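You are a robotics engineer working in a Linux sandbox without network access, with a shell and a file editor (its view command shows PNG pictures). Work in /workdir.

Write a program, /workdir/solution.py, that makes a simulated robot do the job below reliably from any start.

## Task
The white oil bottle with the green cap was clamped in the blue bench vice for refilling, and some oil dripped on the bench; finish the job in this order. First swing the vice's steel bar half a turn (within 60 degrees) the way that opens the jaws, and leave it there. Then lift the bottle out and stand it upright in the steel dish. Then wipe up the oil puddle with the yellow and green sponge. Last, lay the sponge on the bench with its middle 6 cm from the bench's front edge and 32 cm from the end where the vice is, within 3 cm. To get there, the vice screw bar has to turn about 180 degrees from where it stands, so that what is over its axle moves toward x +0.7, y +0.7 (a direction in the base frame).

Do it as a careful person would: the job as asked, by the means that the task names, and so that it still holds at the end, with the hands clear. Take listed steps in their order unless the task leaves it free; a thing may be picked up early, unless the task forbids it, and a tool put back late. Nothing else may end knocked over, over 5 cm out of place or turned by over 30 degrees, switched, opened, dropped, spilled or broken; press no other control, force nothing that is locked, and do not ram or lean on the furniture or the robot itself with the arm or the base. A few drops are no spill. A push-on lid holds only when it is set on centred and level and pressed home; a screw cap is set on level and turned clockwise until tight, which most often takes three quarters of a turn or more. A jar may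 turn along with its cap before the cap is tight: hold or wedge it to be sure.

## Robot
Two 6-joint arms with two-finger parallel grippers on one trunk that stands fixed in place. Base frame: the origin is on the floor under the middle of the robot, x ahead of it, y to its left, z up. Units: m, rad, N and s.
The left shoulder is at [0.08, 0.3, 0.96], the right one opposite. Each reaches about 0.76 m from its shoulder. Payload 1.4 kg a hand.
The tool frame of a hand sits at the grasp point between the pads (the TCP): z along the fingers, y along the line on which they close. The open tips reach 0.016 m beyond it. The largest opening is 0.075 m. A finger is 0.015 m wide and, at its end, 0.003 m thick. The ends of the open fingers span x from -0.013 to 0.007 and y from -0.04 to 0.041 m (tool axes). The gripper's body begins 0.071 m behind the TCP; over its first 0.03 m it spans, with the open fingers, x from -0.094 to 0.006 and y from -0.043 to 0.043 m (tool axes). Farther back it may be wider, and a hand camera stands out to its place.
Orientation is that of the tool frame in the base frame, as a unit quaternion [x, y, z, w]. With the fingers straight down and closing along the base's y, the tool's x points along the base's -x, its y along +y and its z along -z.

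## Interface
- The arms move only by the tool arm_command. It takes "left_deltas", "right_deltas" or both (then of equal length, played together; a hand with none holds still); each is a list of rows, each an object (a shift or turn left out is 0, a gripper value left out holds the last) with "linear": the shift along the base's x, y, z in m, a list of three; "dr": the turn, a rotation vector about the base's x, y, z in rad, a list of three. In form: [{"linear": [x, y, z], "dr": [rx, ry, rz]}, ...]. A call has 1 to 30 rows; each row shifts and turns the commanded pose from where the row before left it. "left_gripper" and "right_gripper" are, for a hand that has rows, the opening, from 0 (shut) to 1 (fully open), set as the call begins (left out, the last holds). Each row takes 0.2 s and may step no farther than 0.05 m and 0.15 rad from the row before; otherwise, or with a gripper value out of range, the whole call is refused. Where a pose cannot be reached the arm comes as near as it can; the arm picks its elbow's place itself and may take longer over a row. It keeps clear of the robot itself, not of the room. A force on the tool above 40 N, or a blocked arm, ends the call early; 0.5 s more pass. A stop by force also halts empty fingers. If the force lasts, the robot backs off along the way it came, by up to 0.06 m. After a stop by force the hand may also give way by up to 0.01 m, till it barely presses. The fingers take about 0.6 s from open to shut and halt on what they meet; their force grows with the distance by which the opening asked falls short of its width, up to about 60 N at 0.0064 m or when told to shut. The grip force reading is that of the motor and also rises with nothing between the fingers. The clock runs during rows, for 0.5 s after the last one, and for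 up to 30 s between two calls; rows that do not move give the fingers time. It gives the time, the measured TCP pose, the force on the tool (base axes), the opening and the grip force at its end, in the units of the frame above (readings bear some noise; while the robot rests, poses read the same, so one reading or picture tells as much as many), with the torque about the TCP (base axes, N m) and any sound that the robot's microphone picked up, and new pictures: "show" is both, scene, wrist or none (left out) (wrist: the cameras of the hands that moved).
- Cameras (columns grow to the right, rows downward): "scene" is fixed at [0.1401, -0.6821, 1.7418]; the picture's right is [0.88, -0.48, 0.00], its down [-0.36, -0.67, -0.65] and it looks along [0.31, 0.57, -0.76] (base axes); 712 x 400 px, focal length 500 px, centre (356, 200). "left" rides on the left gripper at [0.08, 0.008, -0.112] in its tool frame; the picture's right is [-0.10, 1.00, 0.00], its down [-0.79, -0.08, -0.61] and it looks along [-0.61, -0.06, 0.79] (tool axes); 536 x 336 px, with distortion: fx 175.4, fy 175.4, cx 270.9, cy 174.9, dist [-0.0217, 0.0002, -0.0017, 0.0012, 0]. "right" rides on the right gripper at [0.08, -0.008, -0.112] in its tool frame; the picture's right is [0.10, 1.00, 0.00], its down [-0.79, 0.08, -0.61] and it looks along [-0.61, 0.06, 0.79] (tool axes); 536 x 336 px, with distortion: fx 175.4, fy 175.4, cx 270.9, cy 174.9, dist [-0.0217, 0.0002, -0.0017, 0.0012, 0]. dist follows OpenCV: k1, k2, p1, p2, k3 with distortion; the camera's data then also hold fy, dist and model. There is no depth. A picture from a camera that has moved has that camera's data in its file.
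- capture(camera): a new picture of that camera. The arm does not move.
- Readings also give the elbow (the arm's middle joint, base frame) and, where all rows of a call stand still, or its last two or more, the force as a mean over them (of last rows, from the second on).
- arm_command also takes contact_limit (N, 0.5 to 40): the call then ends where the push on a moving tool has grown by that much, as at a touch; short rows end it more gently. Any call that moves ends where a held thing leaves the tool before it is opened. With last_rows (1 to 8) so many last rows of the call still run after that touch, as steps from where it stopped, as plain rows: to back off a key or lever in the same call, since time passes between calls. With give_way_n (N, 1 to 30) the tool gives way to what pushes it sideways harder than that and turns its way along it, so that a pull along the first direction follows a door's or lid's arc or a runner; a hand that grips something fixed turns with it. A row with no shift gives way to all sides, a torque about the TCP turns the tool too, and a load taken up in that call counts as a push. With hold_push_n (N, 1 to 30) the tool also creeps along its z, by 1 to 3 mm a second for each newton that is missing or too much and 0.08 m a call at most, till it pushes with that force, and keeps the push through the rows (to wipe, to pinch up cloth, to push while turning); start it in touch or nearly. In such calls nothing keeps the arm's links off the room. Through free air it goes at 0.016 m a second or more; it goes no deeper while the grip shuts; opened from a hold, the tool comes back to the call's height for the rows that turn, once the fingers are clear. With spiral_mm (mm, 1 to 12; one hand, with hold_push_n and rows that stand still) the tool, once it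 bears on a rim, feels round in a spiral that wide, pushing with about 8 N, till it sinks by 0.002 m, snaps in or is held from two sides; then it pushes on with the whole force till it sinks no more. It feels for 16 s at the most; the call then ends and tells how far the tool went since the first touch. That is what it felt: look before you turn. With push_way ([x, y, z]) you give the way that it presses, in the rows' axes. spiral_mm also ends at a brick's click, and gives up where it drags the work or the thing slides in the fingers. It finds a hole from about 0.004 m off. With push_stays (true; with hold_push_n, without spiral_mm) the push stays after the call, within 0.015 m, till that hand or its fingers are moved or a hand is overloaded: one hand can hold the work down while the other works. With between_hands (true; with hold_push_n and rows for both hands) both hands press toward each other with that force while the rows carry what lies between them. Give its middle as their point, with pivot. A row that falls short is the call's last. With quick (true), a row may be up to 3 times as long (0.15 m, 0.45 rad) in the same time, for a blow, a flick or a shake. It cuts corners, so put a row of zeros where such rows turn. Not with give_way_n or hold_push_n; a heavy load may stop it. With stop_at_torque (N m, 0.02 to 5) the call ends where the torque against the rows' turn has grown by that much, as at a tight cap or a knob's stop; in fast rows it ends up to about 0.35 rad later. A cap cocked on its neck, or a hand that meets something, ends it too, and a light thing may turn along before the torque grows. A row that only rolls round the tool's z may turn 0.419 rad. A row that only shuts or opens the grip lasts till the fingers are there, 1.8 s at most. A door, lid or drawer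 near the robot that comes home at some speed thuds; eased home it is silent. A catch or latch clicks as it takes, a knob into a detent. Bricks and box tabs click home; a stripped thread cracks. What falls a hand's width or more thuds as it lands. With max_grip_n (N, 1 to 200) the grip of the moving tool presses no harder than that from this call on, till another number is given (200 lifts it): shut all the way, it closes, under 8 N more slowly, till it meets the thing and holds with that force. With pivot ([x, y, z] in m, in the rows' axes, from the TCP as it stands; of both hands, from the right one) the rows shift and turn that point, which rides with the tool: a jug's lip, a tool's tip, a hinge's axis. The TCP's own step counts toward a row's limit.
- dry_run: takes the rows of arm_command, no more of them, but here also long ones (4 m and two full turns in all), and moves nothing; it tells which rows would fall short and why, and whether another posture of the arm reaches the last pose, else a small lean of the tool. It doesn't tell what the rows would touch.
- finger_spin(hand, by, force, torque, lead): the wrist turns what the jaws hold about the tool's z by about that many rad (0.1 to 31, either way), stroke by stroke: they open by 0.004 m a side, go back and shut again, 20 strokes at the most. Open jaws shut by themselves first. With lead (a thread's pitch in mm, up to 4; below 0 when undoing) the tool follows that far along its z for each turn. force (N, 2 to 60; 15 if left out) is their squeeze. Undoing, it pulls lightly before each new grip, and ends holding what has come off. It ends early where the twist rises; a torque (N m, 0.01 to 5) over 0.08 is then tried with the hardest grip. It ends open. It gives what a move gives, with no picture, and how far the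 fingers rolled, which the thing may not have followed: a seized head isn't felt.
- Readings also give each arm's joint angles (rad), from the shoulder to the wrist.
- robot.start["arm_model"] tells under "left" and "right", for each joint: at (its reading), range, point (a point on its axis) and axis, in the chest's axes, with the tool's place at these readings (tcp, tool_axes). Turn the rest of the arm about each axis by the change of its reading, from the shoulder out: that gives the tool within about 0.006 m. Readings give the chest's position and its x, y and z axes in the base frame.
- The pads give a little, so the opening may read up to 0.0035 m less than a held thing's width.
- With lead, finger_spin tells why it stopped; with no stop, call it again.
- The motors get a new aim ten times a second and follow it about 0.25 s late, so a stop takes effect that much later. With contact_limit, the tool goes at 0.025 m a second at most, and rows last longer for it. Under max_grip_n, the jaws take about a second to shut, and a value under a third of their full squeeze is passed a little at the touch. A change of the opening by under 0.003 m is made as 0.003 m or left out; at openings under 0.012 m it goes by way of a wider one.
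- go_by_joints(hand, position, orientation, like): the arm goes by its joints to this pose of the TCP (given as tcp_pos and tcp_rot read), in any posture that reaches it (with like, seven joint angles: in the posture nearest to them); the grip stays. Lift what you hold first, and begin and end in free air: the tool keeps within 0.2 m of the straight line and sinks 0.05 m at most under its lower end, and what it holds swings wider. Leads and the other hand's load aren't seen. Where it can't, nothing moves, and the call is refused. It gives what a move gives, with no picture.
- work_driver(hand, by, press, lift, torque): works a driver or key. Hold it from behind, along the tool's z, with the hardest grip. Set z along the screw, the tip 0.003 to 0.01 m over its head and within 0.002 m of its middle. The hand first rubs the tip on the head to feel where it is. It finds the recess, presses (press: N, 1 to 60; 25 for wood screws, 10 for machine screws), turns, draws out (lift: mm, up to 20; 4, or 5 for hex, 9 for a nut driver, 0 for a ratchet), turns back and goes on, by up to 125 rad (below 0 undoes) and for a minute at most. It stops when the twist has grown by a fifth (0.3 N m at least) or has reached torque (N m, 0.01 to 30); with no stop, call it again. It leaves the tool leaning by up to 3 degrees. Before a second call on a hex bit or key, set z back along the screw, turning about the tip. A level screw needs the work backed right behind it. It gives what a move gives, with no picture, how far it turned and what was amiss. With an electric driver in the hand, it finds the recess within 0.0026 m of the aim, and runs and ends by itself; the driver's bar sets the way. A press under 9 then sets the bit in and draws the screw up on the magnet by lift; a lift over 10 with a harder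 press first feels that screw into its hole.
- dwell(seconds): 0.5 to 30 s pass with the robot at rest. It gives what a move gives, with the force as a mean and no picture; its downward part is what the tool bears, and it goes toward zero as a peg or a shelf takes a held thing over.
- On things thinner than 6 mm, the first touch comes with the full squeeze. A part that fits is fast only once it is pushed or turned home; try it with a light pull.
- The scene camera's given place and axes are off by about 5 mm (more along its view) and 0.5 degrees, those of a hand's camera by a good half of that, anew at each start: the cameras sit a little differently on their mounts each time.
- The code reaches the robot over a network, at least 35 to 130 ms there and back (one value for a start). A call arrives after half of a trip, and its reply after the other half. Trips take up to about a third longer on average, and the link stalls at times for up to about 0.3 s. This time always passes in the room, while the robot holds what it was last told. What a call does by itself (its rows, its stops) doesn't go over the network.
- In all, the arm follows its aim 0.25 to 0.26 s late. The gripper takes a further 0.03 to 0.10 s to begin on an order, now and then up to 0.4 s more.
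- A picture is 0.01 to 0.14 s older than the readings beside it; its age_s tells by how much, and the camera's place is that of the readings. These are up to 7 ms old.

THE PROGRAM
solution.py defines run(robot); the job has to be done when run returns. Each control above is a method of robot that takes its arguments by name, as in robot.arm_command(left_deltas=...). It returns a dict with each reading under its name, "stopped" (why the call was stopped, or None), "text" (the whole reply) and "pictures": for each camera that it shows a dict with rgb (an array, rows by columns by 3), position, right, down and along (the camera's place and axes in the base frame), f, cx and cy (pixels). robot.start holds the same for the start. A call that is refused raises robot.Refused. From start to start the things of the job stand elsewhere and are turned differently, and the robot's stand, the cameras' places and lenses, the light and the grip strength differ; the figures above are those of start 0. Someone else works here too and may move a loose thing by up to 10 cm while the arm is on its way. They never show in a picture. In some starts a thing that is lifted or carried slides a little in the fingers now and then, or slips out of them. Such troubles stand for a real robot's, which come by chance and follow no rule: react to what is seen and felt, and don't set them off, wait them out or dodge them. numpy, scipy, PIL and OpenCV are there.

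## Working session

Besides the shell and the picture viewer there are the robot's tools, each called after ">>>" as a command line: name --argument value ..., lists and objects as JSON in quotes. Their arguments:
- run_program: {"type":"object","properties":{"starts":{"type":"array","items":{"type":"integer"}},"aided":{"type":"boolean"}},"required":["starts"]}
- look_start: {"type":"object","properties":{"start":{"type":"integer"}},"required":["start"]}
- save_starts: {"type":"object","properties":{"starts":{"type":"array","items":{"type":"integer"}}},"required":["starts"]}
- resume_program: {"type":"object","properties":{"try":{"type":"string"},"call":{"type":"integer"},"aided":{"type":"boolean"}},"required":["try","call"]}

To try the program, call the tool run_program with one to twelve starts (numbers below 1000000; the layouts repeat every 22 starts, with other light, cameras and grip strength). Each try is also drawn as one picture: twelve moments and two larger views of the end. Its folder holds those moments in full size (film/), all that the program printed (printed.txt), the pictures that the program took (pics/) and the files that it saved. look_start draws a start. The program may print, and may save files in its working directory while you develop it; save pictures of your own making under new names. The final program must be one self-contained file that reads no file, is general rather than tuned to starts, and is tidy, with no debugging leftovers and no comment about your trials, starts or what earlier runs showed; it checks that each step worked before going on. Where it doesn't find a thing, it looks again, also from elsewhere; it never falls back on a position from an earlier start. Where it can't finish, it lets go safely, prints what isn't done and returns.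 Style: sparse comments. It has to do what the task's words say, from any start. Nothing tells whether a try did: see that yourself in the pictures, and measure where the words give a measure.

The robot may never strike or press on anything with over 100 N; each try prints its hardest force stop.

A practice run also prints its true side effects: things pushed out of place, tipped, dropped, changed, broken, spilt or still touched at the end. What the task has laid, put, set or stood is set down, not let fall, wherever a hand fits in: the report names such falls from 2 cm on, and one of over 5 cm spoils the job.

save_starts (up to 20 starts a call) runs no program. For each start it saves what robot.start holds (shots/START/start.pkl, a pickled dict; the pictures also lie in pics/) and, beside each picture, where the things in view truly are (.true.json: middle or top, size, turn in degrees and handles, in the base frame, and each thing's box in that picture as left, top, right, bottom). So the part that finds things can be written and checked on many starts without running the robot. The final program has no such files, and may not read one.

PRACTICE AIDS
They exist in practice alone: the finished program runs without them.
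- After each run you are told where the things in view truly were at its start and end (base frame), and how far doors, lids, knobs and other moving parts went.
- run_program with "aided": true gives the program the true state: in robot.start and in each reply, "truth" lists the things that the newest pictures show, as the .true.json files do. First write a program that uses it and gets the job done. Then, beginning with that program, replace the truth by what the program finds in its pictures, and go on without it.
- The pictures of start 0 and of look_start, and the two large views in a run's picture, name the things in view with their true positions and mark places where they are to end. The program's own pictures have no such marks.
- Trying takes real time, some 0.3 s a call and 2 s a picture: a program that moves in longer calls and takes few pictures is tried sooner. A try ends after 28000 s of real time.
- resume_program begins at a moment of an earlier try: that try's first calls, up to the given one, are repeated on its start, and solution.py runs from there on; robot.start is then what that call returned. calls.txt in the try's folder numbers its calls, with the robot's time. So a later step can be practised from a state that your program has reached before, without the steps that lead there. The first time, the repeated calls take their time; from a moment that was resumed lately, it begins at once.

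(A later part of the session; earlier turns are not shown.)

>>> run_program --starts '[71,72,73,74,75,76,77,78,79,80,85,90]'

```text
start 71: the program ran to its end; ended at 236 s after 184 calls; force stops 0; side effects: none; picture: runs/031_start71/film.png
truly, at the start (base frame, m): vice screw bar middle [0.587, 0.078, 0.926], turned to 2880.0 degrees (shut 0.0, open 200.0); silicone oil bottle middle [0.658, 0.014, 1.004], turned -135.0 degrees; steel parts dish middle [0.587, -0.332, 0.901], turned -135.0 degrees; sponge middle [0.453, -0.279, 0.896]; side bench top top [0.366, -0.748, 0.88], turned -135.0 degrees; ink pad middle [0.265, -0.548, 0.888], turned -135.0 degrees; battery charger middle [0.509, -0.537, 0.904], turned -135.0 degrees; spare battery pack middle [0.523, -0.552, 0.927], turned -135.0 degrees; left side bench drawer middle [0.623, -0.379, 0.741], slid to 0.0 (shut 0.0, open 0.385); rubber stamp middle [0.156, -0.636, 0.919], turned -135.0 degrees; vice jaw middle [0.64, 0.025, 0.95], slid to 0.048 (shut 0.0, open 0.08); lid middle [0.658, 0.014, 1.061], turned -135.0 degrees; parts scale middle [0.389, -0.742, 0.889], turned -135.0 degrees
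truly, at the end (base frame, m): vice screw bar middle [0.585, 0.08, 0.926], turned to 3053.1 degrees (shut 0.0, open 200.0); silicone oil bottle middle [0.586, -0.331, 0.955], turned -167.0 degrees; steel parts dish middle [0.587, -0.332, 0.901], turned -135.0 degrees; sponge middle [0.578, -0.176, 0.912]; side bench top top [0.366, -0.748, 0.88], turned -135.0 degrees; ink pad middle [0.265, -0.548, 0.888], turned -135.0 degrees; lid middle [0.586, -0.331, 1.012], turned -167.0 degrees; spare battery pack middle [0.523, -0.552, 0.927], turned -135.0 degrees; battery charger middle [0.509, -0.537, 0.904], turned -135.0 degrees; rubber stamp middle [0.156, -0.636, 0.919], turned -135.0 degrees; parts scale middle [0.389, -0.742, 0.889], turned -135.0 degrees
truly, parts that move: vice screw bar turns from 0 (shut) to 200 (open) degrees: 2880 at the start, 2880 to 3053.1 on the way, 3053.1 at the end; left side bench drawer slides from 0 (shut) to 385 (open) mm: 0 at the start, 0 to 0 on the way, 0 at the end; vice jaw slides from 0 (shut) to 80 (open) mm: 48 at the start, 48 to 50.9 on the way, 50.9 at the end; second right small parts cabinet drawer slides from 0 (shut) to 125 (open) mm: 0 at the start, 0 to 0 on the way, 0 at the end; top right small parts cabinet drawer slides from 0 (shut) to 125 (open) mm: 0 at the start, 0 to 0 on the way, 0 at the end; third right small parts cabinet drawer slides from 0 (shut) to 125 (open) mm: 0 at the start, 0 to 0 on the way, 0 at the end; second third small parts cabinet drawer slides from 0 (shut) to 125 (open) mm: 0 at the start, 0 to 0 on the way, 0 at the end; bottom right small parts cabinet drawer slides from 0 (shut) to 125 (open) mm: 0 at the start, 0 to 0 on the way, 0 at the end
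Stopped: the sponge was not found. Not done: laying the sponge down.

start 72: the program ran to its end; ended at 122 s after 97 calls; force stops 0; side effects: oil bottle tipped; oil bottle was dropped, not set down; sponge was laid on the spill, not wiped over it; picture: runs/031_start72/film.png
truly, at the start (base frame, m): vice screw bar middle [0.622, 0.043, 0.926], turned to 2880.0 degrees (shut 0.0, open 200.0); silicone oil bottle middle [0.693, -0.021, 1.004], turned -135.0 degrees; steel parts dish middle [0.631, -0.385, 0.901], turned -47.0 degrees; sponge middle [0.499, -0.298, 0.896]; ink pad middle [0.3, -0.583, 0.888], turned -135.0 degrees; battery charger middle [0.544, -0.573, 0.904], turned -135.0 degrees; spare battery pack middle [0.559, -0.587, 0.927], turned -135.0 degrees; left side bench drawer middle [0.658, -0.414, 0.741], slid to 0.0 (shut 0.0, open 0.385); vice jaw middle [0.675, -0.01, 0.95], slid to 0.048 (shut 0.0, open 0.08)
truly, at the end (base frame, m): vice screw bar middle [0.62, 0.044, 0.926], turned to 3045.7 degrees (shut 0.0, open 200.0); silicone oil bottle middle [0.596, 0.099, 0.023], turned -49.0 degrees; steel parts dish middle [0.631, -0.385, 0.901], turned -47.0 degrees; sponge middle [0.499, -0.298, 0.896]; ink pad middle [0.3, -0.583, 0.888], turned -135.0 degrees; battery charger middle [0.544, -0.573, 0.904], turned -135.0 degrees; spare battery pack middle [0.559, -0.587, 0.927], turned -135.0 degrees; vice jaw middle [0.673, -0.008, 0.95], slid to 0.0508 (shut 0.0, open 0.08)
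truly, parts that move: vice screw bar turns from 0 (shut) to 200 (open) degrees: 2880 at the start, 2880 to 3046.1 on the way, 3045.7 at the end; left side bench drawer slides from 0 (shut) to 385 (open) mm: 0 at the start, 0 to 0 on the way, 0 at the end; vice jaw slides from 0 (shut) to 80 (open) mm: 48 at the start, 48 to 50.8 on the way, 50.8 at the end; parts scale tare button slides from 0 (shut) to 2 (open) mm: -0 at the start, -0 to -0 on the way, -0 at the end
Stopped: the standing bottle was not found. Not done: standing the bottle in the dish, wiping up the oil, laying the sponge down.

start 73: the program ran to its end; ended at 242 s after 183 calls; force stops 0; side effects: none; picture: runs/031_start73/film.png
truly, at the start (base frame, m): vice screw bar middle [0.587, 0.078, 0.926], turned to 2880.0 degrees (shut 0.0, open 200.0); silicone oil bottle middle [0.658, 0.014, 1.004], turned -135.0 degrees; steel parts dish middle [0.587, -0.332, 0.901], turned -135.0 degrees; sponge middle [0.467, -0.27, 0.896]; side bench top top [0.366, -0.748, 0.88], turned -135.0 degrees; ink pad middle [0.265, -0.548, 0.888], turned -135.0 degrees; battery charger middle [0.509, -0.537, 0.904], turned -135.0 degrees; spare battery pack middle [0.523, -0.552, 0.927], turned -135.0 degrees; left side bench drawer middle [0.623, -0.379, 0.741], slid to 0.0 (shut 0.0, open 0.385); rubber stamp middle [0.156, -0.636, 0.919], turned -135.0 degrees; vice jaw middle [0.64, 0.025, 0.95], slid to 0.048 (shut 0.0, open 0.08); lid middle [0.658, 0.014, 1.061], turned -135.0 degrees; parts scale middle [0.389, -0.742, 0.889], turned -135.0 degrees
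truly, at the end (base frame, m): vice screw bar middle [0.585, 0.08, 0.926], turned to 3045.5 degrees (shut 0.0, open 200.0); silicone oil bottle middle [0.594, -0.326, 0.955], turned -150.0 degrees; steel parts dish middle [0.587, -0.332, 0.901], turned -135.0 degrees; sponge middle [0.572, -0.184, 0.896]; side bench top top [0.366, -0.748, 0.88], turned -135.0 degrees; ink pad middle [0.265, -0.548, 0.888], turned -135.0 degrees; lid middle [0.594, -0.326, 1.012], turned -150.0 degrees; spare battery pack middle [0.523, -0.552, 0.927], turned -135.0 degrees; battery charger middle [0.509, -0.537, 0.904], turned -135.0 degrees; rubber stamp middle [0.156, -0.636, 0.919], turned -135.0 degrees; parts scale tare button middle [0.289, -0.721, 0.899], slid to -0.0 (shut 0.0, open 0.002); parts scale middle [0.389, -0.742, 0.889], turned -135.0 degrees
truly, parts that move: vice screw bar turns from 0 (shut) to 200 (open) degrees: 2880 at the start, 2880 to 3045.5 on the way, 3045.5 at the end; left side bench drawer slides from 0 (shut) to 385 (open) mm: 0 at the start, 0 to 0 on the way, 0 at the end; vice jaw slides from 0 (shut) to 80 (open) mm: 48 at the start, 48 to 50.8 on the way, 50.8 at the end; second right small parts cabinet drawer slides from 0 (shut) to 125 (open) mm: 0 at the start, 0 to 0 on the way, 0 at the end; top right small parts cabinet drawer slides from 0 (shut) to 125 (open) mm: 0 at the start, 0 to 0 on the way, 0 at the end; third right small parts cabinet drawer slides from 0 (shut) to 125 (open) mm: 0 at the start, 0 to 0 on the way, 0 at the end; second third small parts cabinet drawer slides from 0 (shut) to 125 (open) mm: 0 at the start, 0 to 0 on the way, 0 at the end; top third small parts cabinet drawer slides from 0 (shut) to 125 (open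) mm: 0 at the start, 0 to 0 on the way, 0 at the end

start 74: the program ran to its end; ended at 212 s after 158 calls; force stops 0; side effects: none; picture: runs/031_start74/film.png
truly, at the start (base frame, m): vice screw bar middle [0.587, 0.078, 0.926], turned to 2880.0 degrees (shut 0.0, open 200.0); silicone oil bottle middle [0.658, 0.014, 1.004], turned -135.0 degrees; steel parts dish middle [0.598, -0.344, 0.901], turned -139.0 degrees; sponge middle [0.481, -0.269, 0.896]; side bench top top [0.366, -0.748, 0.88], turned -135.0 degrees; ink pad middle [0.265, -0.548, 0.888], turned -135.0 degrees; battery charger middle [0.509, -0.537, 0.904], turned -135.0 degrees; spare battery pack middle [0.523, -0.552, 0.927], turned -135.0 degrees; left side bench drawer middle [0.623, -0.379, 0.741], slid to 0.0 (shut 0.0, open 0.385); rubber stamp middle [0.156, -0.636, 0.919], turned -135.0 degrees; vice jaw middle [0.64, 0.025, 0.95], slid to 0.048 (shut 0.0, open 0.08); parts scale tare button middle [0.289, -0.721, 0.899], slid to -0.0 (shut 0.0, open 0.002); lid middle [0.658, 0.014, 1.061], turned -135.0 degrees
truly, at the end (base frame, m): vice screw bar middle [0.585, 0.08, 0.926], turned to 3046.9 degrees (shut 0.0, open 200.0); silicone oil bottle middle [0.597, -0.339, 0.955], turned -168.0 degrees; steel parts dish middle [0.598, -0.344, 0.901], turned -139.0 degrees; sponge middle [0.573, -0.183, 0.896]; side bench top top [0.366, -0.748, 0.88], turned -135.0 degrees; ink pad middle [0.265, -0.548, 0.888], turned -135.0 degrees; lid middle [0.597, -0.339, 1.012], turned -168.0 degrees; spare battery pack middle [0.523, -0.552, 0.927], turned -135.0 degrees; battery charger middle [0.509, -0.537, 0.904], turned -135.0 degrees; rubber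 stamp middle [0.156, -0.636, 0.919], turned -135.0 degrees; parts scale tare button middle [0.289, -0.721, 0.899], slid to -0.0 (shut 0.0, open 0.002); parts scale middle [0.389, -0.742, 0.889], turned -135.0 degrees
truly, parts that move: vice screw bar turns from 0 (shut) to 200 (open) degrees: 2880 at the start, 2880 to 3046.9 on the way, 3046.9 at the end; left side bench drawer slides from 0 (shut) to 385 (open) mm: 0 at the start, 0 to 0 on the way, 0 at the end; vice jaw slides from 0 (shut) to 80 (open) mm: 48 at the start, 48 to 50.8 on the way, 50.8 at the end; parts scale tare button slides from 0 (shut) to 2 (open) mm: -0 at the start, -0 to -0 on the way, -0 at the end; second right small parts cabinet drawer slides from 0 (shut) to 125 (open) mm: 0 at the start, 0 to 0 on the way, 0 at the end; top right small parts cabinet drawer slides from 0 (shut) to 125 (open) mm: 0 at the start, 0 to 0 on the way, 0 at the end; third right small parts cabinet drawer slides from 0 (shut) to 125 (open) mm: 0 at the start, 0 to 0 on the way, 0 at the end; second third small parts cabinet drawer slides from 0 (shut) to 125 (open) mm: 0 at the start, 0 to 0 on the way, 0 at the end

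start 75: the program ran to its end; ended at 219 s after 159 calls; force stops 0; side effects: none; picture: runs/031_start75/film.png
truly, at the start (base frame, m): vice screw bar middle [0.587, 0.078, 0.926], turned to 2880.0 degrees (shut 0.0, open 200.0); silicone oil bottle middle [0.658, 0.014, 1.004], turned -135.0 degrees; steel parts dish middle [0.583, -0.346, 0.901], turned 50.0 degrees; sponge middle [0.468, -0.256, 0.896]; side bench top top [0.366, -0.748, 0.88], turned -135.0 degrees; ink pad middle [0.265, -0.548, 0.888], turned -135.0 degrees; battery charger middle [0.509, -0.537, 0.904], turned -135.0 degrees; spare battery pack middle [0.523, -0.552, 0.927], turned -135.0 degrees; left side bench drawer middle [0.623, -0.379, 0.741], slid to 0.0 (shut 0.0, open 0.385); rubber stamp middle [0.156, -0.636, 0.919], turned -135.0 degrees; vice jaw middle [0.64, 0.025, 0.95], slid to 0.048 (shut 0.0, open 0.08); lid middle [0.658, 0.014, 1.061], turned -135.0 degrees
truly, at the end (base frame, m): vice screw bar middle [0.585, 0.08, 0.926], turned to 3049.4 degrees (shut 0.0, open 200.0); silicone oil bottle middle [0.585, -0.338, 0.955], turned -168.0 degrees; steel parts dish middle [0.583, -0.346, 0.901], turned 50.0 degrees; sponge middle [0.574, -0.181, 0.896]; side bench top top [0.366, -0.748, 0.88], turned -135.0 degrees; lid middle [0.585, -0.338, 1.012], turned -168.0 degrees; ink pad middle [0.265, -0.548, 0.888], turned -135.0 degrees; battery charger middle [0.509, -0.537, 0.904], turned -135.0 degrees; spare battery pack middle [0.523, -0.552, 0.927], turned -135.0 degrees; rubber stamp middle [0.156, -0.636, 0.919], turned -135.0 degrees; parts scale tare button middle [0.289, -0.721, 0.899], slid to -0.0 (shut 0.0, open 0.002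); parts scale middle [0.389, -0.742, 0.889], turned -135.0 degrees
truly, parts that move: vice screw bar turns from 0 (shut) to 200 (open) degrees: 2880 at the start, 2880 to 3049.4 on the way, 3049.4 at the end; left side bench drawer slides from 0 (shut) to 385 (open) mm: 0 at the start, 0 to 0 on the way, 0 at the end; vice jaw slides from 0 (shut) to 80 (open) mm: 48 at the start, 48 to 50.8 on the way, 50.8 at the end; second right small parts cabinet drawer slides from 0 (shut) to 125 (open) mm: 0 at the start, 0 to 0 on the way, 0 at the end; top right small parts cabinet drawer slides from 0 (shut) to 125 (open) mm: 0 at the start, 0 to 0 on the way, 0 at the end; third right small parts cabinet drawer slides from 0 (shut) to 125 (open) mm: 0 at the start, 0 to 0 on the way, 0 at the end; second third small parts cabinet drawer slides from 0 (shut) to 125 (open) mm: 0 at the start, 0 to 0 on the way, 0 at the end; top third small parts cabinet drawer slides from 0 (shut) to 125 (open) mm: 0 at the start, 0 to 0 on the way, 0 at the end

start 76: the program ran to its end; ended at 262 s after 192 calls; force stops 0; side effects: none; picture: runs/031_start76/film.png
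truly, at the start (base frame, m): vice screw bar middle [0.587, 0.078, 0.926], turned to 2880.0 degrees (shut 0.0, open 200.0); silicone oil bottle middle [0.658, 0.014, 1.004], turned -135.0 degrees; steel parts dish middle [0.593, -0.346, 0.901], turned -150.0 degrees; sponge middle [0.481, -0.269, 0.896]; side bench top top [0.366, -0.748, 0.88], turned -135.0 degrees; ink pad middle [0.265, -0.548, 0.888], turned -135.0 degrees; battery charger middle [0.509, -0.537, 0.904], turned -135.0 degrees; spare battery pack middle [0.523, -0.552, 0.927], turned -135.0 degrees; left side bench drawer middle [0.623, -0.379, 0.741], slid to 0.0 (shut 0.0, open 0.385); rubber stamp middle [0.156, -0.636, 0.919], turned -135.0 degrees; vice jaw middle [0.64, 0.025, 0.95], slid to 0.048 (shut 0.0, open 0.08); lid middle [0.658, 0.014, 1.061], turned -135.0 degrees
truly, at the end (base frame, m): vice screw bar middle [0.585, 0.08, 0.926], turned to 3055.4 degrees (shut 0.0, open 200.0); silicone oil bottle middle [0.597, -0.342, 0.955], turned -149.0 degrees; steel parts dish middle [0.593, -0.346, 0.901], turned -150.0 degrees; sponge middle [0.576, -0.184, 0.896]; side bench top top [0.366, -0.748, 0.88], turned -135.0 degrees; ink pad middle [0.265, -0.548, 0.888], turned -135.0 degrees; lid middle [0.597, -0.342, 1.012], turned -149.0 degrees; spare battery pack middle [0.523, -0.552, 0.927], turned -135.0 degrees; battery charger middle [0.509, -0.537, 0.904], turned -135.0 degrees; rubber stamp middle [0.156, -0.636, 0.919], turned -135.0 degrees; parts scale tare button middle [0.289, -0.721, 0.899], slid to -0.0 (shut 0.0, open 0.002); parts scale middle [0.389, -0.742, 0.889], turned -135.0 degrees
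truly, parts that move: vice screw bar turns from 0 (shut) to 200 (open) degrees: 2880 at the start, 2880 to 3055.4 on the way, 3055.4 at the end; left side bench drawer slides from 0 (shut) to 385 (open) mm: 0 at the start, 0 to 0 on the way, 0 at the end; vice jaw slides from 0 (shut) to 80 (open) mm: 48 at the start, 48 to 50.9 on the way, 50.9 at the end; top right small parts cabinet drawer slides from 0 (shut) to 125 (open) mm: 0 at the start, 0 to 0 on the way, 0 at the end; second right small parts cabinet drawer slides from 0 (shut) to 125 (open) mm: 0 at the start, 0 to 0 on the way, 0 at the end; third right small parts cabinet drawer slides from 0 (shut) to 125 (open) mm: 0 at the start, 0 to 0 on the way, 0 at the end; top third small parts cabinet drawer slides from 0 (shut) to 125 (open) mm: 0 at the start, 0 to 0 on the way, 0 at the end; second third small parts cabinet drawer slides from 0 (shut) to 125 (open) mm: 0 at the start, 0 to 0 on the way, 0 at the end

start 77: the program ran to its end; ended at 217 s after 161 calls; force stops 0; side effects: none; picture: runs/031_start77/film.png
truly, at the start (base frame, m): vice screw bar middle [0.657, 0.078, 0.926], turned to 2880.0 degrees (shut 0.0, open 200.0); silicone oil bottle middle [0.729, 0.014, 1.004], turned -135.0 degrees; steel parts dish middle [0.658, -0.332, 0.901], turned -135.0 degrees; sponge middle [0.503, -0.309, 0.896]; side bench top top [0.437, -0.748, 0.88], turned -135.0 degrees; ink pad middle [0.336, -0.548, 0.888], turned -135.0 degrees; battery charger middle [0.58, -0.537, 0.904], turned -135.0 degrees; spare battery pack middle [0.594, -0.552, 0.927], turned -135.0 degrees; left side bench drawer middle [0.693, -0.379, 0.741], slid to 0.0 (shut 0.0, open 0.385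); vice jaw middle [0.71, 0.025, 0.95], slid to 0.048 (shut 0.0, open 0.08)
truly, at the end (base frame, m): vice screw bar middle [0.656, 0.08, 0.926], turned to 3045.6 degrees (shut 0.0, open 200.0); silicone oil bottle middle [0.659, -0.323, 0.955], turned -132.0 degrees; steel parts dish middle [0.658, -0.332, 0.901], turned -135.0 degrees; sponge middle [0.645, -0.194, 0.896]; side bench top top [0.437, -0.748, 0.88], turned -135.0 degrees; ink pad middle [0.336, -0.548, 0.888], turned -135.0 degrees; rubber stamp middle [0.226, -0.636, 0.919], turned -135.0 degrees; lid middle [0.659, -0.323, 1.012], turned -132.0 degrees; battery charger middle [0.58, -0.537, 0.904], turned -135.0 degrees; spare battery pack middle [0.594, -0.552, 0.927], turned -135.0 degrees; parts scale tare button middle [0.36, -0.721, 0.899], slid to -0.0 (shut 0.0, open 0.002); parts scale middle [0.46, -0.742, 0.889], turned -135.0 degrees
truly, parts that move: vice screw bar turns from 0 (shut) to 200 (open) degrees: 2880 at the start, 2880 to 3045.6 on the way, 3045.6 at the end; left side bench drawer slides from 0 (shut) to 385 (open) mm: 0 at the start, 0 to 0 on the way, 0 at the end; vice jaw slides from 0 (shut) to 80 (open) mm: 48 at the start, 48 to 50.8 on the way, 50.8 at the end; second right small parts cabinet drawer slides from 0 (shut) to 125 (open) mm: 0 at the start, 0 to 0 on the way, 0 at the end; top right small parts cabinet drawer slides from 0 (shut) to 125 (open) mm: 0 at the start, 0 to 0 on the way, 0 at the end; third right small parts cabinet drawer slides from 0 (shut) to 125 (open) mm: 0 at the start, 0 to 0 on the way, 0 at the end; second third small parts cabinet drawer slides from 0 (shut) to 125 (open) mm: 0 at the start, 0 to 0 on the way, 0 at the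 end; bottom right small parts cabinet drawer slides from 0 (shut) to 125 (open) mm: 0 at the start, 0 to 0 on the way, 0 at the end

start 78: the program ran to its end; ended at 213 s after 160 calls; force stops 0; side effects: none; picture: runs/031_start78/film.png
truly, at the start (base frame, m): vice screw bar middle [0.587, 0.007, 0.926], turned to 2880.0 degrees (shut 0.0, open 200.0); silicone oil bottle middle [0.658, -0.057, 1.004], turned -135.0 degrees; steel parts dish middle [0.587, -0.403, 0.901], turned -135.0 degrees; sponge middle [0.445, -0.356, 0.896]; side bench top top [0.366, -0.819, 0.88], turned -135.0 degrees; ink pad middle [0.265, -0.619, 0.888], turned -135.0 degrees; battery charger middle [0.509, -0.608, 0.904], turned -135.0 degrees; left side bench drawer middle [0.623, -0.449, 0.741], slid to 0.0 (shut 0.0, open 0.385); spare battery pack middle [0.523, -0.622, 0.927], turned -135.0 degrees; vice jaw middle [0.64, -0.046, 0.95], slid to 0.048 (shut 0.0, open 0.08); rubber stamp middle [0.156, -0.707, 0.919], turned -135.0 degrees
truly, at the end (base frame, m): vice screw bar middle [0.585, 0.009, 0.926], turned to 3049.2 degrees (shut 0.0, open 200.0); silicone oil bottle middle [0.587, -0.419, 0.955], turned -167.0 degrees; steel parts dish middle [0.587, -0.403, 0.901], turned -135.0 degrees; sponge middle [0.58, -0.254, 0.896]; side bench top top [0.366, -0.819, 0.88], turned -135.0 degrees; lid middle [0.587, -0.419, 1.012], turned -167.0 degrees; ink pad middle [0.265, -0.619, 0.888], turned -135.0 degrees; battery charger middle [0.509, -0.608, 0.904], turned -135.0 degrees; spare battery pack middle [0.523, -0.622, 0.927], turned -135.0 degrees; rubber stamp middle [0.156, -0.707, 0.919], turned -135.0 degrees
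truly, parts that move: vice screw bar turns from 0 (shut) to 200 (open) degrees: 2880 at the start, 2880 to 3049.2 on the way, 3049.2 at the end; left side bench drawer slides from 0 (shut) to 385 (open) mm: 0 at the start, 0 to 0 on the way, 0 at the end; vice jaw slides from 0 (shut) to 80 (open) mm: 48 at the start, 48 to 50.8 on the way, 50.8 at the end; second right small parts cabinet drawer slides from 0 (shut) to 125 (open) mm: 0 at the start, 0 to 0 on the way, 0 at the end; top right small parts cabinet drawer slides from 0 (shut) to 125 (open) mm: 0 at the start, 0 to 0 on the way, 0 at the end; third right small parts cabinet drawer slides from 0 (shut) to 125 (open) mm: 0 at the start, 0 to 0 on the way, 0 at the end; second third small parts cabinet drawer slides from 0 (shut) to 125 (open) mm: 0 at the start, 0 to 0 on the way, 0 at the end; bottom right small parts cabinet drawer slides from 0 (shut) to 125 (open) mm: 0 at the start, 0 to 0 on the way, 0 at the end

start 79: the program ran to its end; ended at 214 s after 159 calls; force stops 0; side effects: none; picture: runs/031_start79/film.png
truly, at the start (base frame, m): vice screw bar middle [0.587, 0.078, 0.926], turned to 2880.0 degrees (shut 0.0, open 200.0); silicone oil bottle middle [0.658, 0.014, 1.004], turned -135.0 degrees; steel parts dish middle [0.605, -0.327, 0.901], turned -132.0 degrees; sponge middle [0.448, -0.279, 0.896]; side bench top top [0.366, -0.748, 0.88], turned -135.0 degrees; ink pad middle [0.265, -0.548, 0.888], turned -135.0 degrees; battery charger middle [0.509, -0.537, 0.904], turned -135.0 degrees; spare battery pack middle [0.523, -0.552, 0.927], turned -135.0 degrees; left side bench drawer middle [0.623, -0.379, 0.741], slid to 0.0 (shut 0.0, open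 0.385); rubber stamp middle [0.156, -0.636, 0.919], turned -135.0 degrees; vice jaw middle [0.64, 0.025, 0.95], slid to 0.048 (shut 0.0, open 0.08); parts scale tare button middle [0.289, -0.721, 0.899], slid to -0.0 (shut 0.0, open 0.002); lid middle [0.658, 0.014, 1.061], turned -135.0 degrees; parts scale middle [0.389, -0.742, 0.889], turned -135.0 degrees
truly, at the end (base frame, m): vice screw bar middle [0.585, 0.08, 0.926], turned to 3058.2 degrees (shut 0.0, open 200.0); silicone oil bottle middle [0.611, -0.332, 0.955], turned -151.0 degrees; steel parts dish middle [0.605, -0.327, 0.901], turned -132.0 degrees; sponge middle [0.582, -0.178, 0.896]; side bench top top [0.366, -0.748, 0.88], turned -135.0 degrees; ink pad middle [0.265, -0.548, 0.888], turned -135.0 degrees; lid middle [0.611, -0.332, 1.012], turned -151.0 degrees; spare battery pack middle [0.523, -0.552, 0.927], turned -135.0 degrees; battery charger middle [0.509, -0.537, 0.904], turned -135.0 degrees; rubber stamp middle [0.156, -0.636, 0.919], turned -135.0 degrees; parts scale tare button middle [0.289, -0.721, 0.899], slid to -0.0 (shut 0.0, open 0.002); parts scale middle [0.389, -0.742, 0.889], turned -135.0 degrees
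truly, parts that move: vice screw bar turns from 0 (shut) to 200 (open) degrees: 2880 at the start, 2880 to 3058.2 on the way, 3058.2 at the end; left side bench drawer slides from 0 (shut) to 385 (open) mm: 0 at the start, 0 to 0 on the way, 0 at the end; vice jaw slides from 0 (shut) to 80 (open) mm: 48 at the start, 48 to 51 on the way, 51 at the end; parts scale tare button slides from 0 (shut) to 2 (open) mm: -0 at the start, -0 to -0 on the way, -0 at the end; top right small parts cabinet drawer slides from 0 (shut) to 125 (open) mm: 0 at the start, 0 to 0 on the way, 0 at the end; second right small parts cabinet drawer slides from 0 (shut) to 125 (open) mm: 0 at the start, 0 to 0 on the way, 0 at the end; third right small parts cabinet drawer slides from 0 (shut) to 125 (open) mm: 0 at the start, 0 to 0 on the way, 0 at the end; second third small parts cabinet drawer slides from 0 (shut) to 125 (open) mm: 0 at the start, 0 to 0 on the way, 0 at the end

start 80: the program ran to its end; ended at 203 s after 154 calls; force stops 0; side effects: none; picture: runs/031_start80/film.png
truly, at the start (base frame, m): vice screw bar middle [0.622, 0.043, 0.926], turned to 2880.0 degrees (shut 0.0, open 200.0); silicone oil bottle middle [0.693, -0.021, 1.004], turned -135.0 degrees; steel parts dish middle [0.622, -0.368, 0.901], turned -135.0 degrees; sponge middle [0.495, -0.303, 0.896]; side bench top top [0.402, -0.783, 0.88], turned -135.0 degrees; ink pad middle [0.3, -0.583, 0.888], turned -135.0 degrees; battery charger middle [0.544, -0.573, 0.904], turned -135.0 degrees; spare battery pack middle [0.559, -0.587, 0.927], turned -135.0 degrees; rubber stamp middle [0.191, -0.672, 0.919], turned -135.0 degrees; left side bench drawer middle [0.658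, -0.414, 0.741], slid to 0.0 (shut 0.0, open 0.385); vice jaw middle [0.675, -0.01, 0.95], slid to 0.048 (shut 0.0, open 0.08)
truly, at the end (base frame, m): vice screw bar middle [0.62, 0.045, 0.926], turned to 3052.4 degrees (shut 0.0, open 200.0); silicone oil bottle middle [0.626, -0.367, 0.955], turned -165.0 degrees; steel parts dish middle [0.622, -0.368, 0.901], turned -135.0 degrees; sponge middle [0.614, -0.222, 0.896]; side bench top top [0.402, -0.783, 0.88], turned -135.0 degrees; ink pad middle [0.3, -0.583, 0.888], turned -135.0 degrees; lid middle [0.626, -0.367, 1.012], turned -165.0 degrees; battery charger middle [0.544, -0.573, 0.904], turned -135.0 degrees; spare battery pack middle [0.559, -0.587, 0.927], turned -135.0 degrees; rubber stamp middle [0.191, -0.672, 0.919], turned -135.0 degrees; parts scale tare button middle [0.325, -0.756, 0.899], slid to -0.0 (shut 0.0, open 0.002)
truly, parts that move: vice screw bar turns from 0 (shut) to 200 (open) degrees: 2880 at the start, 2880 to 3052.4 on the way, 3052.4 at the end; left side bench drawer slides from 0 (shut) to 385 (open) mm: 0 at the start, 0 to 0 on the way, 0 at the end; vice jaw slides from 0 (shut) to 80 (open) mm: 48 at the start, 48 to 50.9 on the way, 50.9 at the end; second right small parts cabinet drawer slides from 0 (shut) to 125 (open) mm: 0 at the start, 0 to 0 on the way, 0 at the end; top right small parts cabinet drawer slides from 0 (shut) to 125 (open) mm: 0 at the start, 0 to 0 on the way, 0 at the end; third right small parts cabinet drawer slides from 0 (shut) to 125 (open) mm: 0 at the start, 0 to 0 on the way, 0 at the end; second third small parts cabinet drawer slides from 0 (shut) to 125 (open) mm: 0 at the start, 0 to 0 on the way, 0 at the end; bottom right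 small parts cabinet drawer slides from 0 (shut) to 125 (open) mm: 0 at the start, 0 to 0 on the way, 0 at the end

start 85: the program ran to its end; ended at 195 s after 155 calls; force stops 0; side effects: none; picture: runs/031_start85/film.png
truly, at the start (base frame, m): vice screw bar middle [0.31, 0.52, 0.926], turned to 2880.0 degrees (shut 0.0, open 200.0); silicone oil bottle middle [0.405, 0.528, 1.004], turned -93.0 degrees; steel parts dish middle [0.608, 0.223, 0.901], turned 83.0 degrees; sponge middle [0.462, 0.2, 0.896]; rubber stamp middle [0.51, -0.29, 0.919], turned -90.0 degrees; ink pad middle [0.525, -0.15, 0.888], turned -90.0 degrees; vice jaw middle [0.385, 0.52, 0.95], slid to 0.048 (shut 0.0, open 0.08); lid middle [0.405, 0.528, 1.061], turned -93.0 degrees; motor test switch middle [0.63, -0.5, 0.951], turned to 0.0 degrees (shut 0.0, open 60.0); right side bench drawer middle [0.658, -0.422, 0.741], slid to 0.0 (shut 0.0, open 0.385); parts scale middle [0.75, -0.2, 0.889], turned -90.0 degrees; motor test stand cord middle [0.789, -0.414, 0.889]; battery charger middle [0.69, 0.03, 0.904], turned -90.0 degrees
truly, at the end (base frame, m): vice screw bar middle [0.307, 0.52, 0.926], turned to 3054.5 degrees (shut 0.0, open 200.0); silicone oil bottle middle [0.602, 0.217, 0.955], turned -155.0 degrees; steel parts dish middle [0.608, 0.223, 0.901], turned 83.0 degrees; sponge middle [0.496, 0.332, 0.896]; side bench top top [0.738, -0.22, 0.88], turned -90.0 degrees; vice jaw middle [0.382, 0.52, 0.95], slid to 0.0509 (shut 0.0, open 0.08); rubber stamp middle [0.51, -0.29, 0.919], turned -90.0 degrees; lid middle [0.602, 0.217, 1.012], turned -155.0 degrees; ink pad middle [0.525, -0.15, 0.888], turned -90.0 degrees;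 motor test switch middle [0.63, -0.5, 0.951], turned to 0.0 degrees (shut 0.0, open 60.0)
truly, parts that move: vice screw bar turns from 0 (shut) to 200 (open) degrees: 2880 at the start, 2880 to 3054.5 on the way, 3054.5 at the end; vice jaw slides from 0 (shut) to 80 (open) mm: 48 at the start, 48 to 50.9 on the way, 50.9 at the end; motor test switch turns from 0 (shut) to 60 (open) degrees: 0 at the start, 0 to 0 on the way, 0 at the end; right side bench drawer slides from 0 (shut) to 385 (open) mm: 0 at the start, 0 to 0 on the way, 0 at the end; top right small parts cabinet drawer slides from 0 (shut) to 125 (open) mm: 0 at the start, 0 to 0 on the way, 0 at the end; second right small parts cabinet drawer slides from 0 (shut) to 125 (open) mm: 0 at the start, 0 to 0 on the way, 0 at the end; left side bench drawer slides from 0 (shut) to 385 (open) mm: 0 at the start, 0 to 0 on the way, 0 at the end; third right small parts cabinet drawer slides from 0 (shut) to 125 (open) mm: 0 at the start, 0 to 0 on the way, 0 at the end

start 90: the program ran to its end; ended at 206 s after 154 calls; force stops 0; side effects: none; picture: runs/031_start90/film.png
truly, at the start (base frame, m): vice screw bar middle [0.36, 0.17, 0.926], turned to 2880.0 degrees (shut 0.0, open 200.0); silicone oil bottle middle [0.455, 0.175, 1.004], turned -90.0 degrees; steel parts dish middle [0.67, -0.122, 0.901], turned -177.0 degrees; sponge middle [0.546, -0.263, 0.896]; side bench top top [0.788, -0.57, 0.88], turned -90.0 degrees; vice jaw middle [0.435, 0.17, 0.95], slid to 0.048 (shut 0.0, open 0.08); lid middle [0.455, 0.175, 1.061], turned -90.0 degrees; ink pad middle [0.575, -0.5, 0.888], turned -90.0 degrees; battery charger middle [0.74, -0.32, 0.904], turned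 -90.0 degrees; spare battery pack middle [0.76, -0.32, 0.927], turned -90.0 degrees; rubber stamp middle [0.56, -0.64, 0.919], turned -90.0 degrees; left side bench drawer middle [0.708, -0.127, 0.741], slid to 0.0 (shut 0.0, open 0.385); parts scale tare button middle [0.714, -0.605, 0.899], slid to -0.0 (shut 0.0, open 0.002)
truly, at the end (base frame, m): vice screw bar middle [0.357, 0.17, 0.926], turned to 3051.8 degrees (shut 0.0, open 200.0); silicone oil bottle middle [0.677, -0.123, 0.955], turned -145.0 degrees; steel parts dish middle [0.67, -0.122, 0.901], turned -177.0 degrees; sponge middle [0.534, -0.009, 0.896]; side bench top top [0.788, -0.57, 0.88], turned -90.0 degrees; vice jaw middle [0.432, 0.17, 0.95], slid to 0.0509 (shut 0.0, open 0.08); ink pad middle [0.575, -0.5, 0.888], turned -90.0 degrees; rubber stamp middle [0.56, -0.64, 0.919], turned -90.0 degrees; lid middle [0.677, -0.123, 1.012], turned -145.0 degrees
truly, parts that move: vice screw bar turns from 0 (shut) to 200 (open) degrees: 2880 at the start, 2880 to 3051.8 on the way, 3051.8 at the end; vice jaw slides from 0 (shut) to 80 (open) mm: 48 at the start, 48 to 50.9 on the way, 50.9 at the end; left side bench drawer slides from 0 (shut) to 385 (open) mm: 0 at the start, 0 to 0 on the way, 0 at the end; parts scale tare button slides from 0 (shut) to 2 (open) mm: -0 at the start, -0 to -0 on the way, -0 at the end; top right small parts cabinet drawer slides from 0 (shut) to 125 (open) mm: 0 at the start, 0 to 0 on the way, 0 at the end; second right small parts cabinet drawer slides from 0 (shut) to 125 (open) mm: 0 at the start, 0 to 0 on the way, 0 at the end; third right small parts cabinet drawer slides from 0 (shut) to 125 (open) mm: 0 at the start, 0 to 0 on the way,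 0 at the end; top third small parts cabinet drawer slides from 0 (shut) to 125 (open) mm: 0 at the start, 0 to 0 on the way, 0 at the end
```

```bash
cd /workdir && for s in 71 72 73 76; do d=runs/031_start$s; echo == $d; grep -v '      \.' $d/log.txt | grep -E "slide|lift \[|gripped|touch|SLIP|STOP|SOUND|FAILED|oil left|laid|turned|\] sponge \[" | sed 's/  */ /g; s/\[ /[/g; s/true \[nan.*//; s/nan nan//; s/err \[nan.*//' | cut -c1-130; done
```

```text
== runs/031_start71
[7 10] survey [0.663 -0.013 0.88 ] -134.992 front -0.004 dish [0.577 -0.337 0.88 ] sponge [0.443 -0.286 0.88 ]
[29 38] turned 73.500
[51 63] turned 175.500
[66 83] gripped 0.022 30.800 [1.5 0.3 -2.2]
[67 84] lift [-2.1 -2.7 6.2] lead [2.3 1.7 10.3] 0.874 0.022 31.100  pitch 15.670
[68 84] slide -0.431 
[69 86] lift [-2.6 -4.2 29.4] lead [0. 0.9 26.7] 0.902 0.022 30.500  pitch 12.375
[70 86] slide -0.547 
[71 88] lift [-6.1 -4.8 66.5] lead [-1.2 -1.6 28.6] 0.862 0.022 31.400  pitch 9.073
[72 88] slide -0.229 
[73 90] lift [-12. -9.3 94.8] lead [-0.9 -4.1 24.6] 0.892 0.022 30.700  pitch 5.833
[74 90] slide 1.051 
[78 97] slide -0.136 
[85 105] touch 0.001 [-0.003 -0.001 -0.016]
[100 121] sponge [0.443 -0.286 0.88 ] err [ nan]
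[114 137] gripped 0.026 9.000
[143 183] oil left 0
[153 197] touch [2.1 0.4 -7.3] [-0.004 -0.002 -0.018]
[184 236] FAILED the sponge was not found
== runs/031_start72
[7 11] survey [0.706 -0.047 0.88 ] -134.810 front -0.004 dish [0.627 -0.391 0.88 ] sponge [0.496 -0.303 0.88 ]
[29 39] turned 67.500
[51 65] turned 168.000
[66 86] gripped 0.022 31.800 [-0.7 -0.3 -11. ]
[67 87] lift [-2. -2.9 6.7] lead [1.5 2.1 10.9] 0.901 0.022 31.600  pitch 9.709
[68 87] slide -4.853 
[69 90] lift [-0.3 -0.8 28.9] lead [-2.2 -1. 27.9] 0.867 0.022 31.300  pitch 6.731
[70 90] slide -4.867 
[71 92] lift [-8.3 -7. 66.7] lead [-2.7 -2.8 29.5] 0.913 0.022 30.900  pitch 2.435
[72 92] slide -4.938 
[73 93] lift [-11. -9.6 92.2] lead [-3.4 -5. 28.1] 0.881 0.022 31.900  pitch 0.030
[74 93] slide -4.824 
[76 96] STOPPED stopped in row 6 (right hand): the held thing left the tool; the commanded pose is now the measured one
[76 96] SLIPPED [0.64 -0.075 1.181] 0.005
[77 96] SOUND heard thud, thud, thud, thud
[97 122] FAILED the standing bottle was not found
== runs/031_start73
[7 11] survey [0.677 0.003 0.88 ] -134.951 front -0.004 dish [0.595 -0.317 0.88 ] sponge [0.473 -0.257 0.88 ]
[28 39] turned 70.500
[50 66] turned 166.500
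[66 87] gripped 0.022 29.900 [0.7 0.5 -5.2]
[67 89] lift [-0.5 -1.4 3.4] lead [1.9 1.7 13.3] 1.143 0.022 30.200  pitch 8.441
[68 89] slide -8.382 
[69 91] STOPPED stopped in row 4 (right hand): the held thing left the tool; the commanded pose is now the measured one
[69 91] SLIPPED [0.667 0.014 1.089] 0.000
[86 115] gripped 0.022 30.200 [1.1 0.2 -4.1]
[87 116] lift [-0. -2.7 4. ] lead [0.7 3.7 10.8] 1.127 0.022 30.200  pitch 8.459
[88 116] slide -9.731 
[89 119] lift [1.2 0.7 43.8] lead [-0.4 3.1 13. ] 1.002 0.022 30.400  pitch 6.350
[90 119] slide -2.003 
[91 121] lift [-0. 0.5 68.4] lead [-0.4 2.6 13.5] 0.909 0.022 31.000  pitch 5.842
[92 121] slide -1.639 
[93 122] lift [-1.5 0.2 76.9] lead [-2.8 -1.4 28.5] 0.892 0.022 30.800  pitch 5.370
[94 122] slide -1.942 
[95 124] lift [-3.8 -3.3 95.1] lead [-2.8 -2. 25.2] 0.897 0.022 30.600  pitch 3.205
[96 124] slide -2.914 
[100 131] slide -1.870 
[107 139] touch -0.002 [-0.001 0. -0.015]
[122 157] sponge [0.474 -0.257 0.88 ] err [ nan]
[146 181] gripped 0.034 9.600
[168 221] oil left 0
[177 234] touch [1.894 -0.003 -0.615] [-0.007 -0.001 -0.021]
[183 242] sponge [0.578 -0.172 0.88 ] err [ nan]
[183 242] laid [-0.4 2.8 0. ]
== runs/031_start76
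[7 11] survey [0.676 -0.005 0.88 ] -135.676 front -0.001 dish [0.596 -0.339 0.88 ] sponge [0.484 -0.264 0.88 ]
[28 39] turned 67.500
[51 68] turned 172.500
[66 89] gripped 0.022 32.500 [1.2 0.2 -5.6]
[67 90] lift [-1.9 0.1 3. ] lead [2. 0.5 14.6] 1.030 0.022 32.100  pitch 12.449
[68 90] slide -7.310 
[69 93] lift [1.3 0.6 43. ] lead [0.7 -0.1 17.6] 0.881 0.022 30.200  pitch 10.687
[70 93] slide 20.186 
[102 133] gripped 0.022 31.900 [-0.4 -0.1 -6.9]
[103 134] lift [-2.3 0.5 1.8] lead [5.1 1.3 14.7] 1.089 0.022 31.400  pitch 8.977
[104 134] slide -10.668 
[105 137] lift [3.6 1.3 42.5] lead [1.5 0. 18.2] 0.958 0.022 31.700  pitch 6.197
[106 137] slide -4.124 
[107 139] lift [0.6 -0.4 60.3] lead [-0.6 -1.1 27. ] 0.915 0.022 31.900  pitch 5.857
[108 139] slide -3.765 
[109 141] lift [-1.6 -2.4 89.2] lead [-2.9 -2.5 29.7] 0.864 0.022 31.800  pitch 3.602
[110 141] slide -4.556 
[115 150] slide -4.260 
[123 159] touch -0.003 [0. 0.001 -0.014]
[138 177] sponge [0.484 -0.264 0.88 ] err [ nan]
[151 194] gripped 0.035 9.400
[179 242] oil left 0
[186 254] touch [2. -0.6 2.9] [-0.003 0.002 -0.014]
[192 262] sponge [0.579 -0.18 0.88 ] err [ nan]
[192 262] laid [0.2 2.4 0. ]
```

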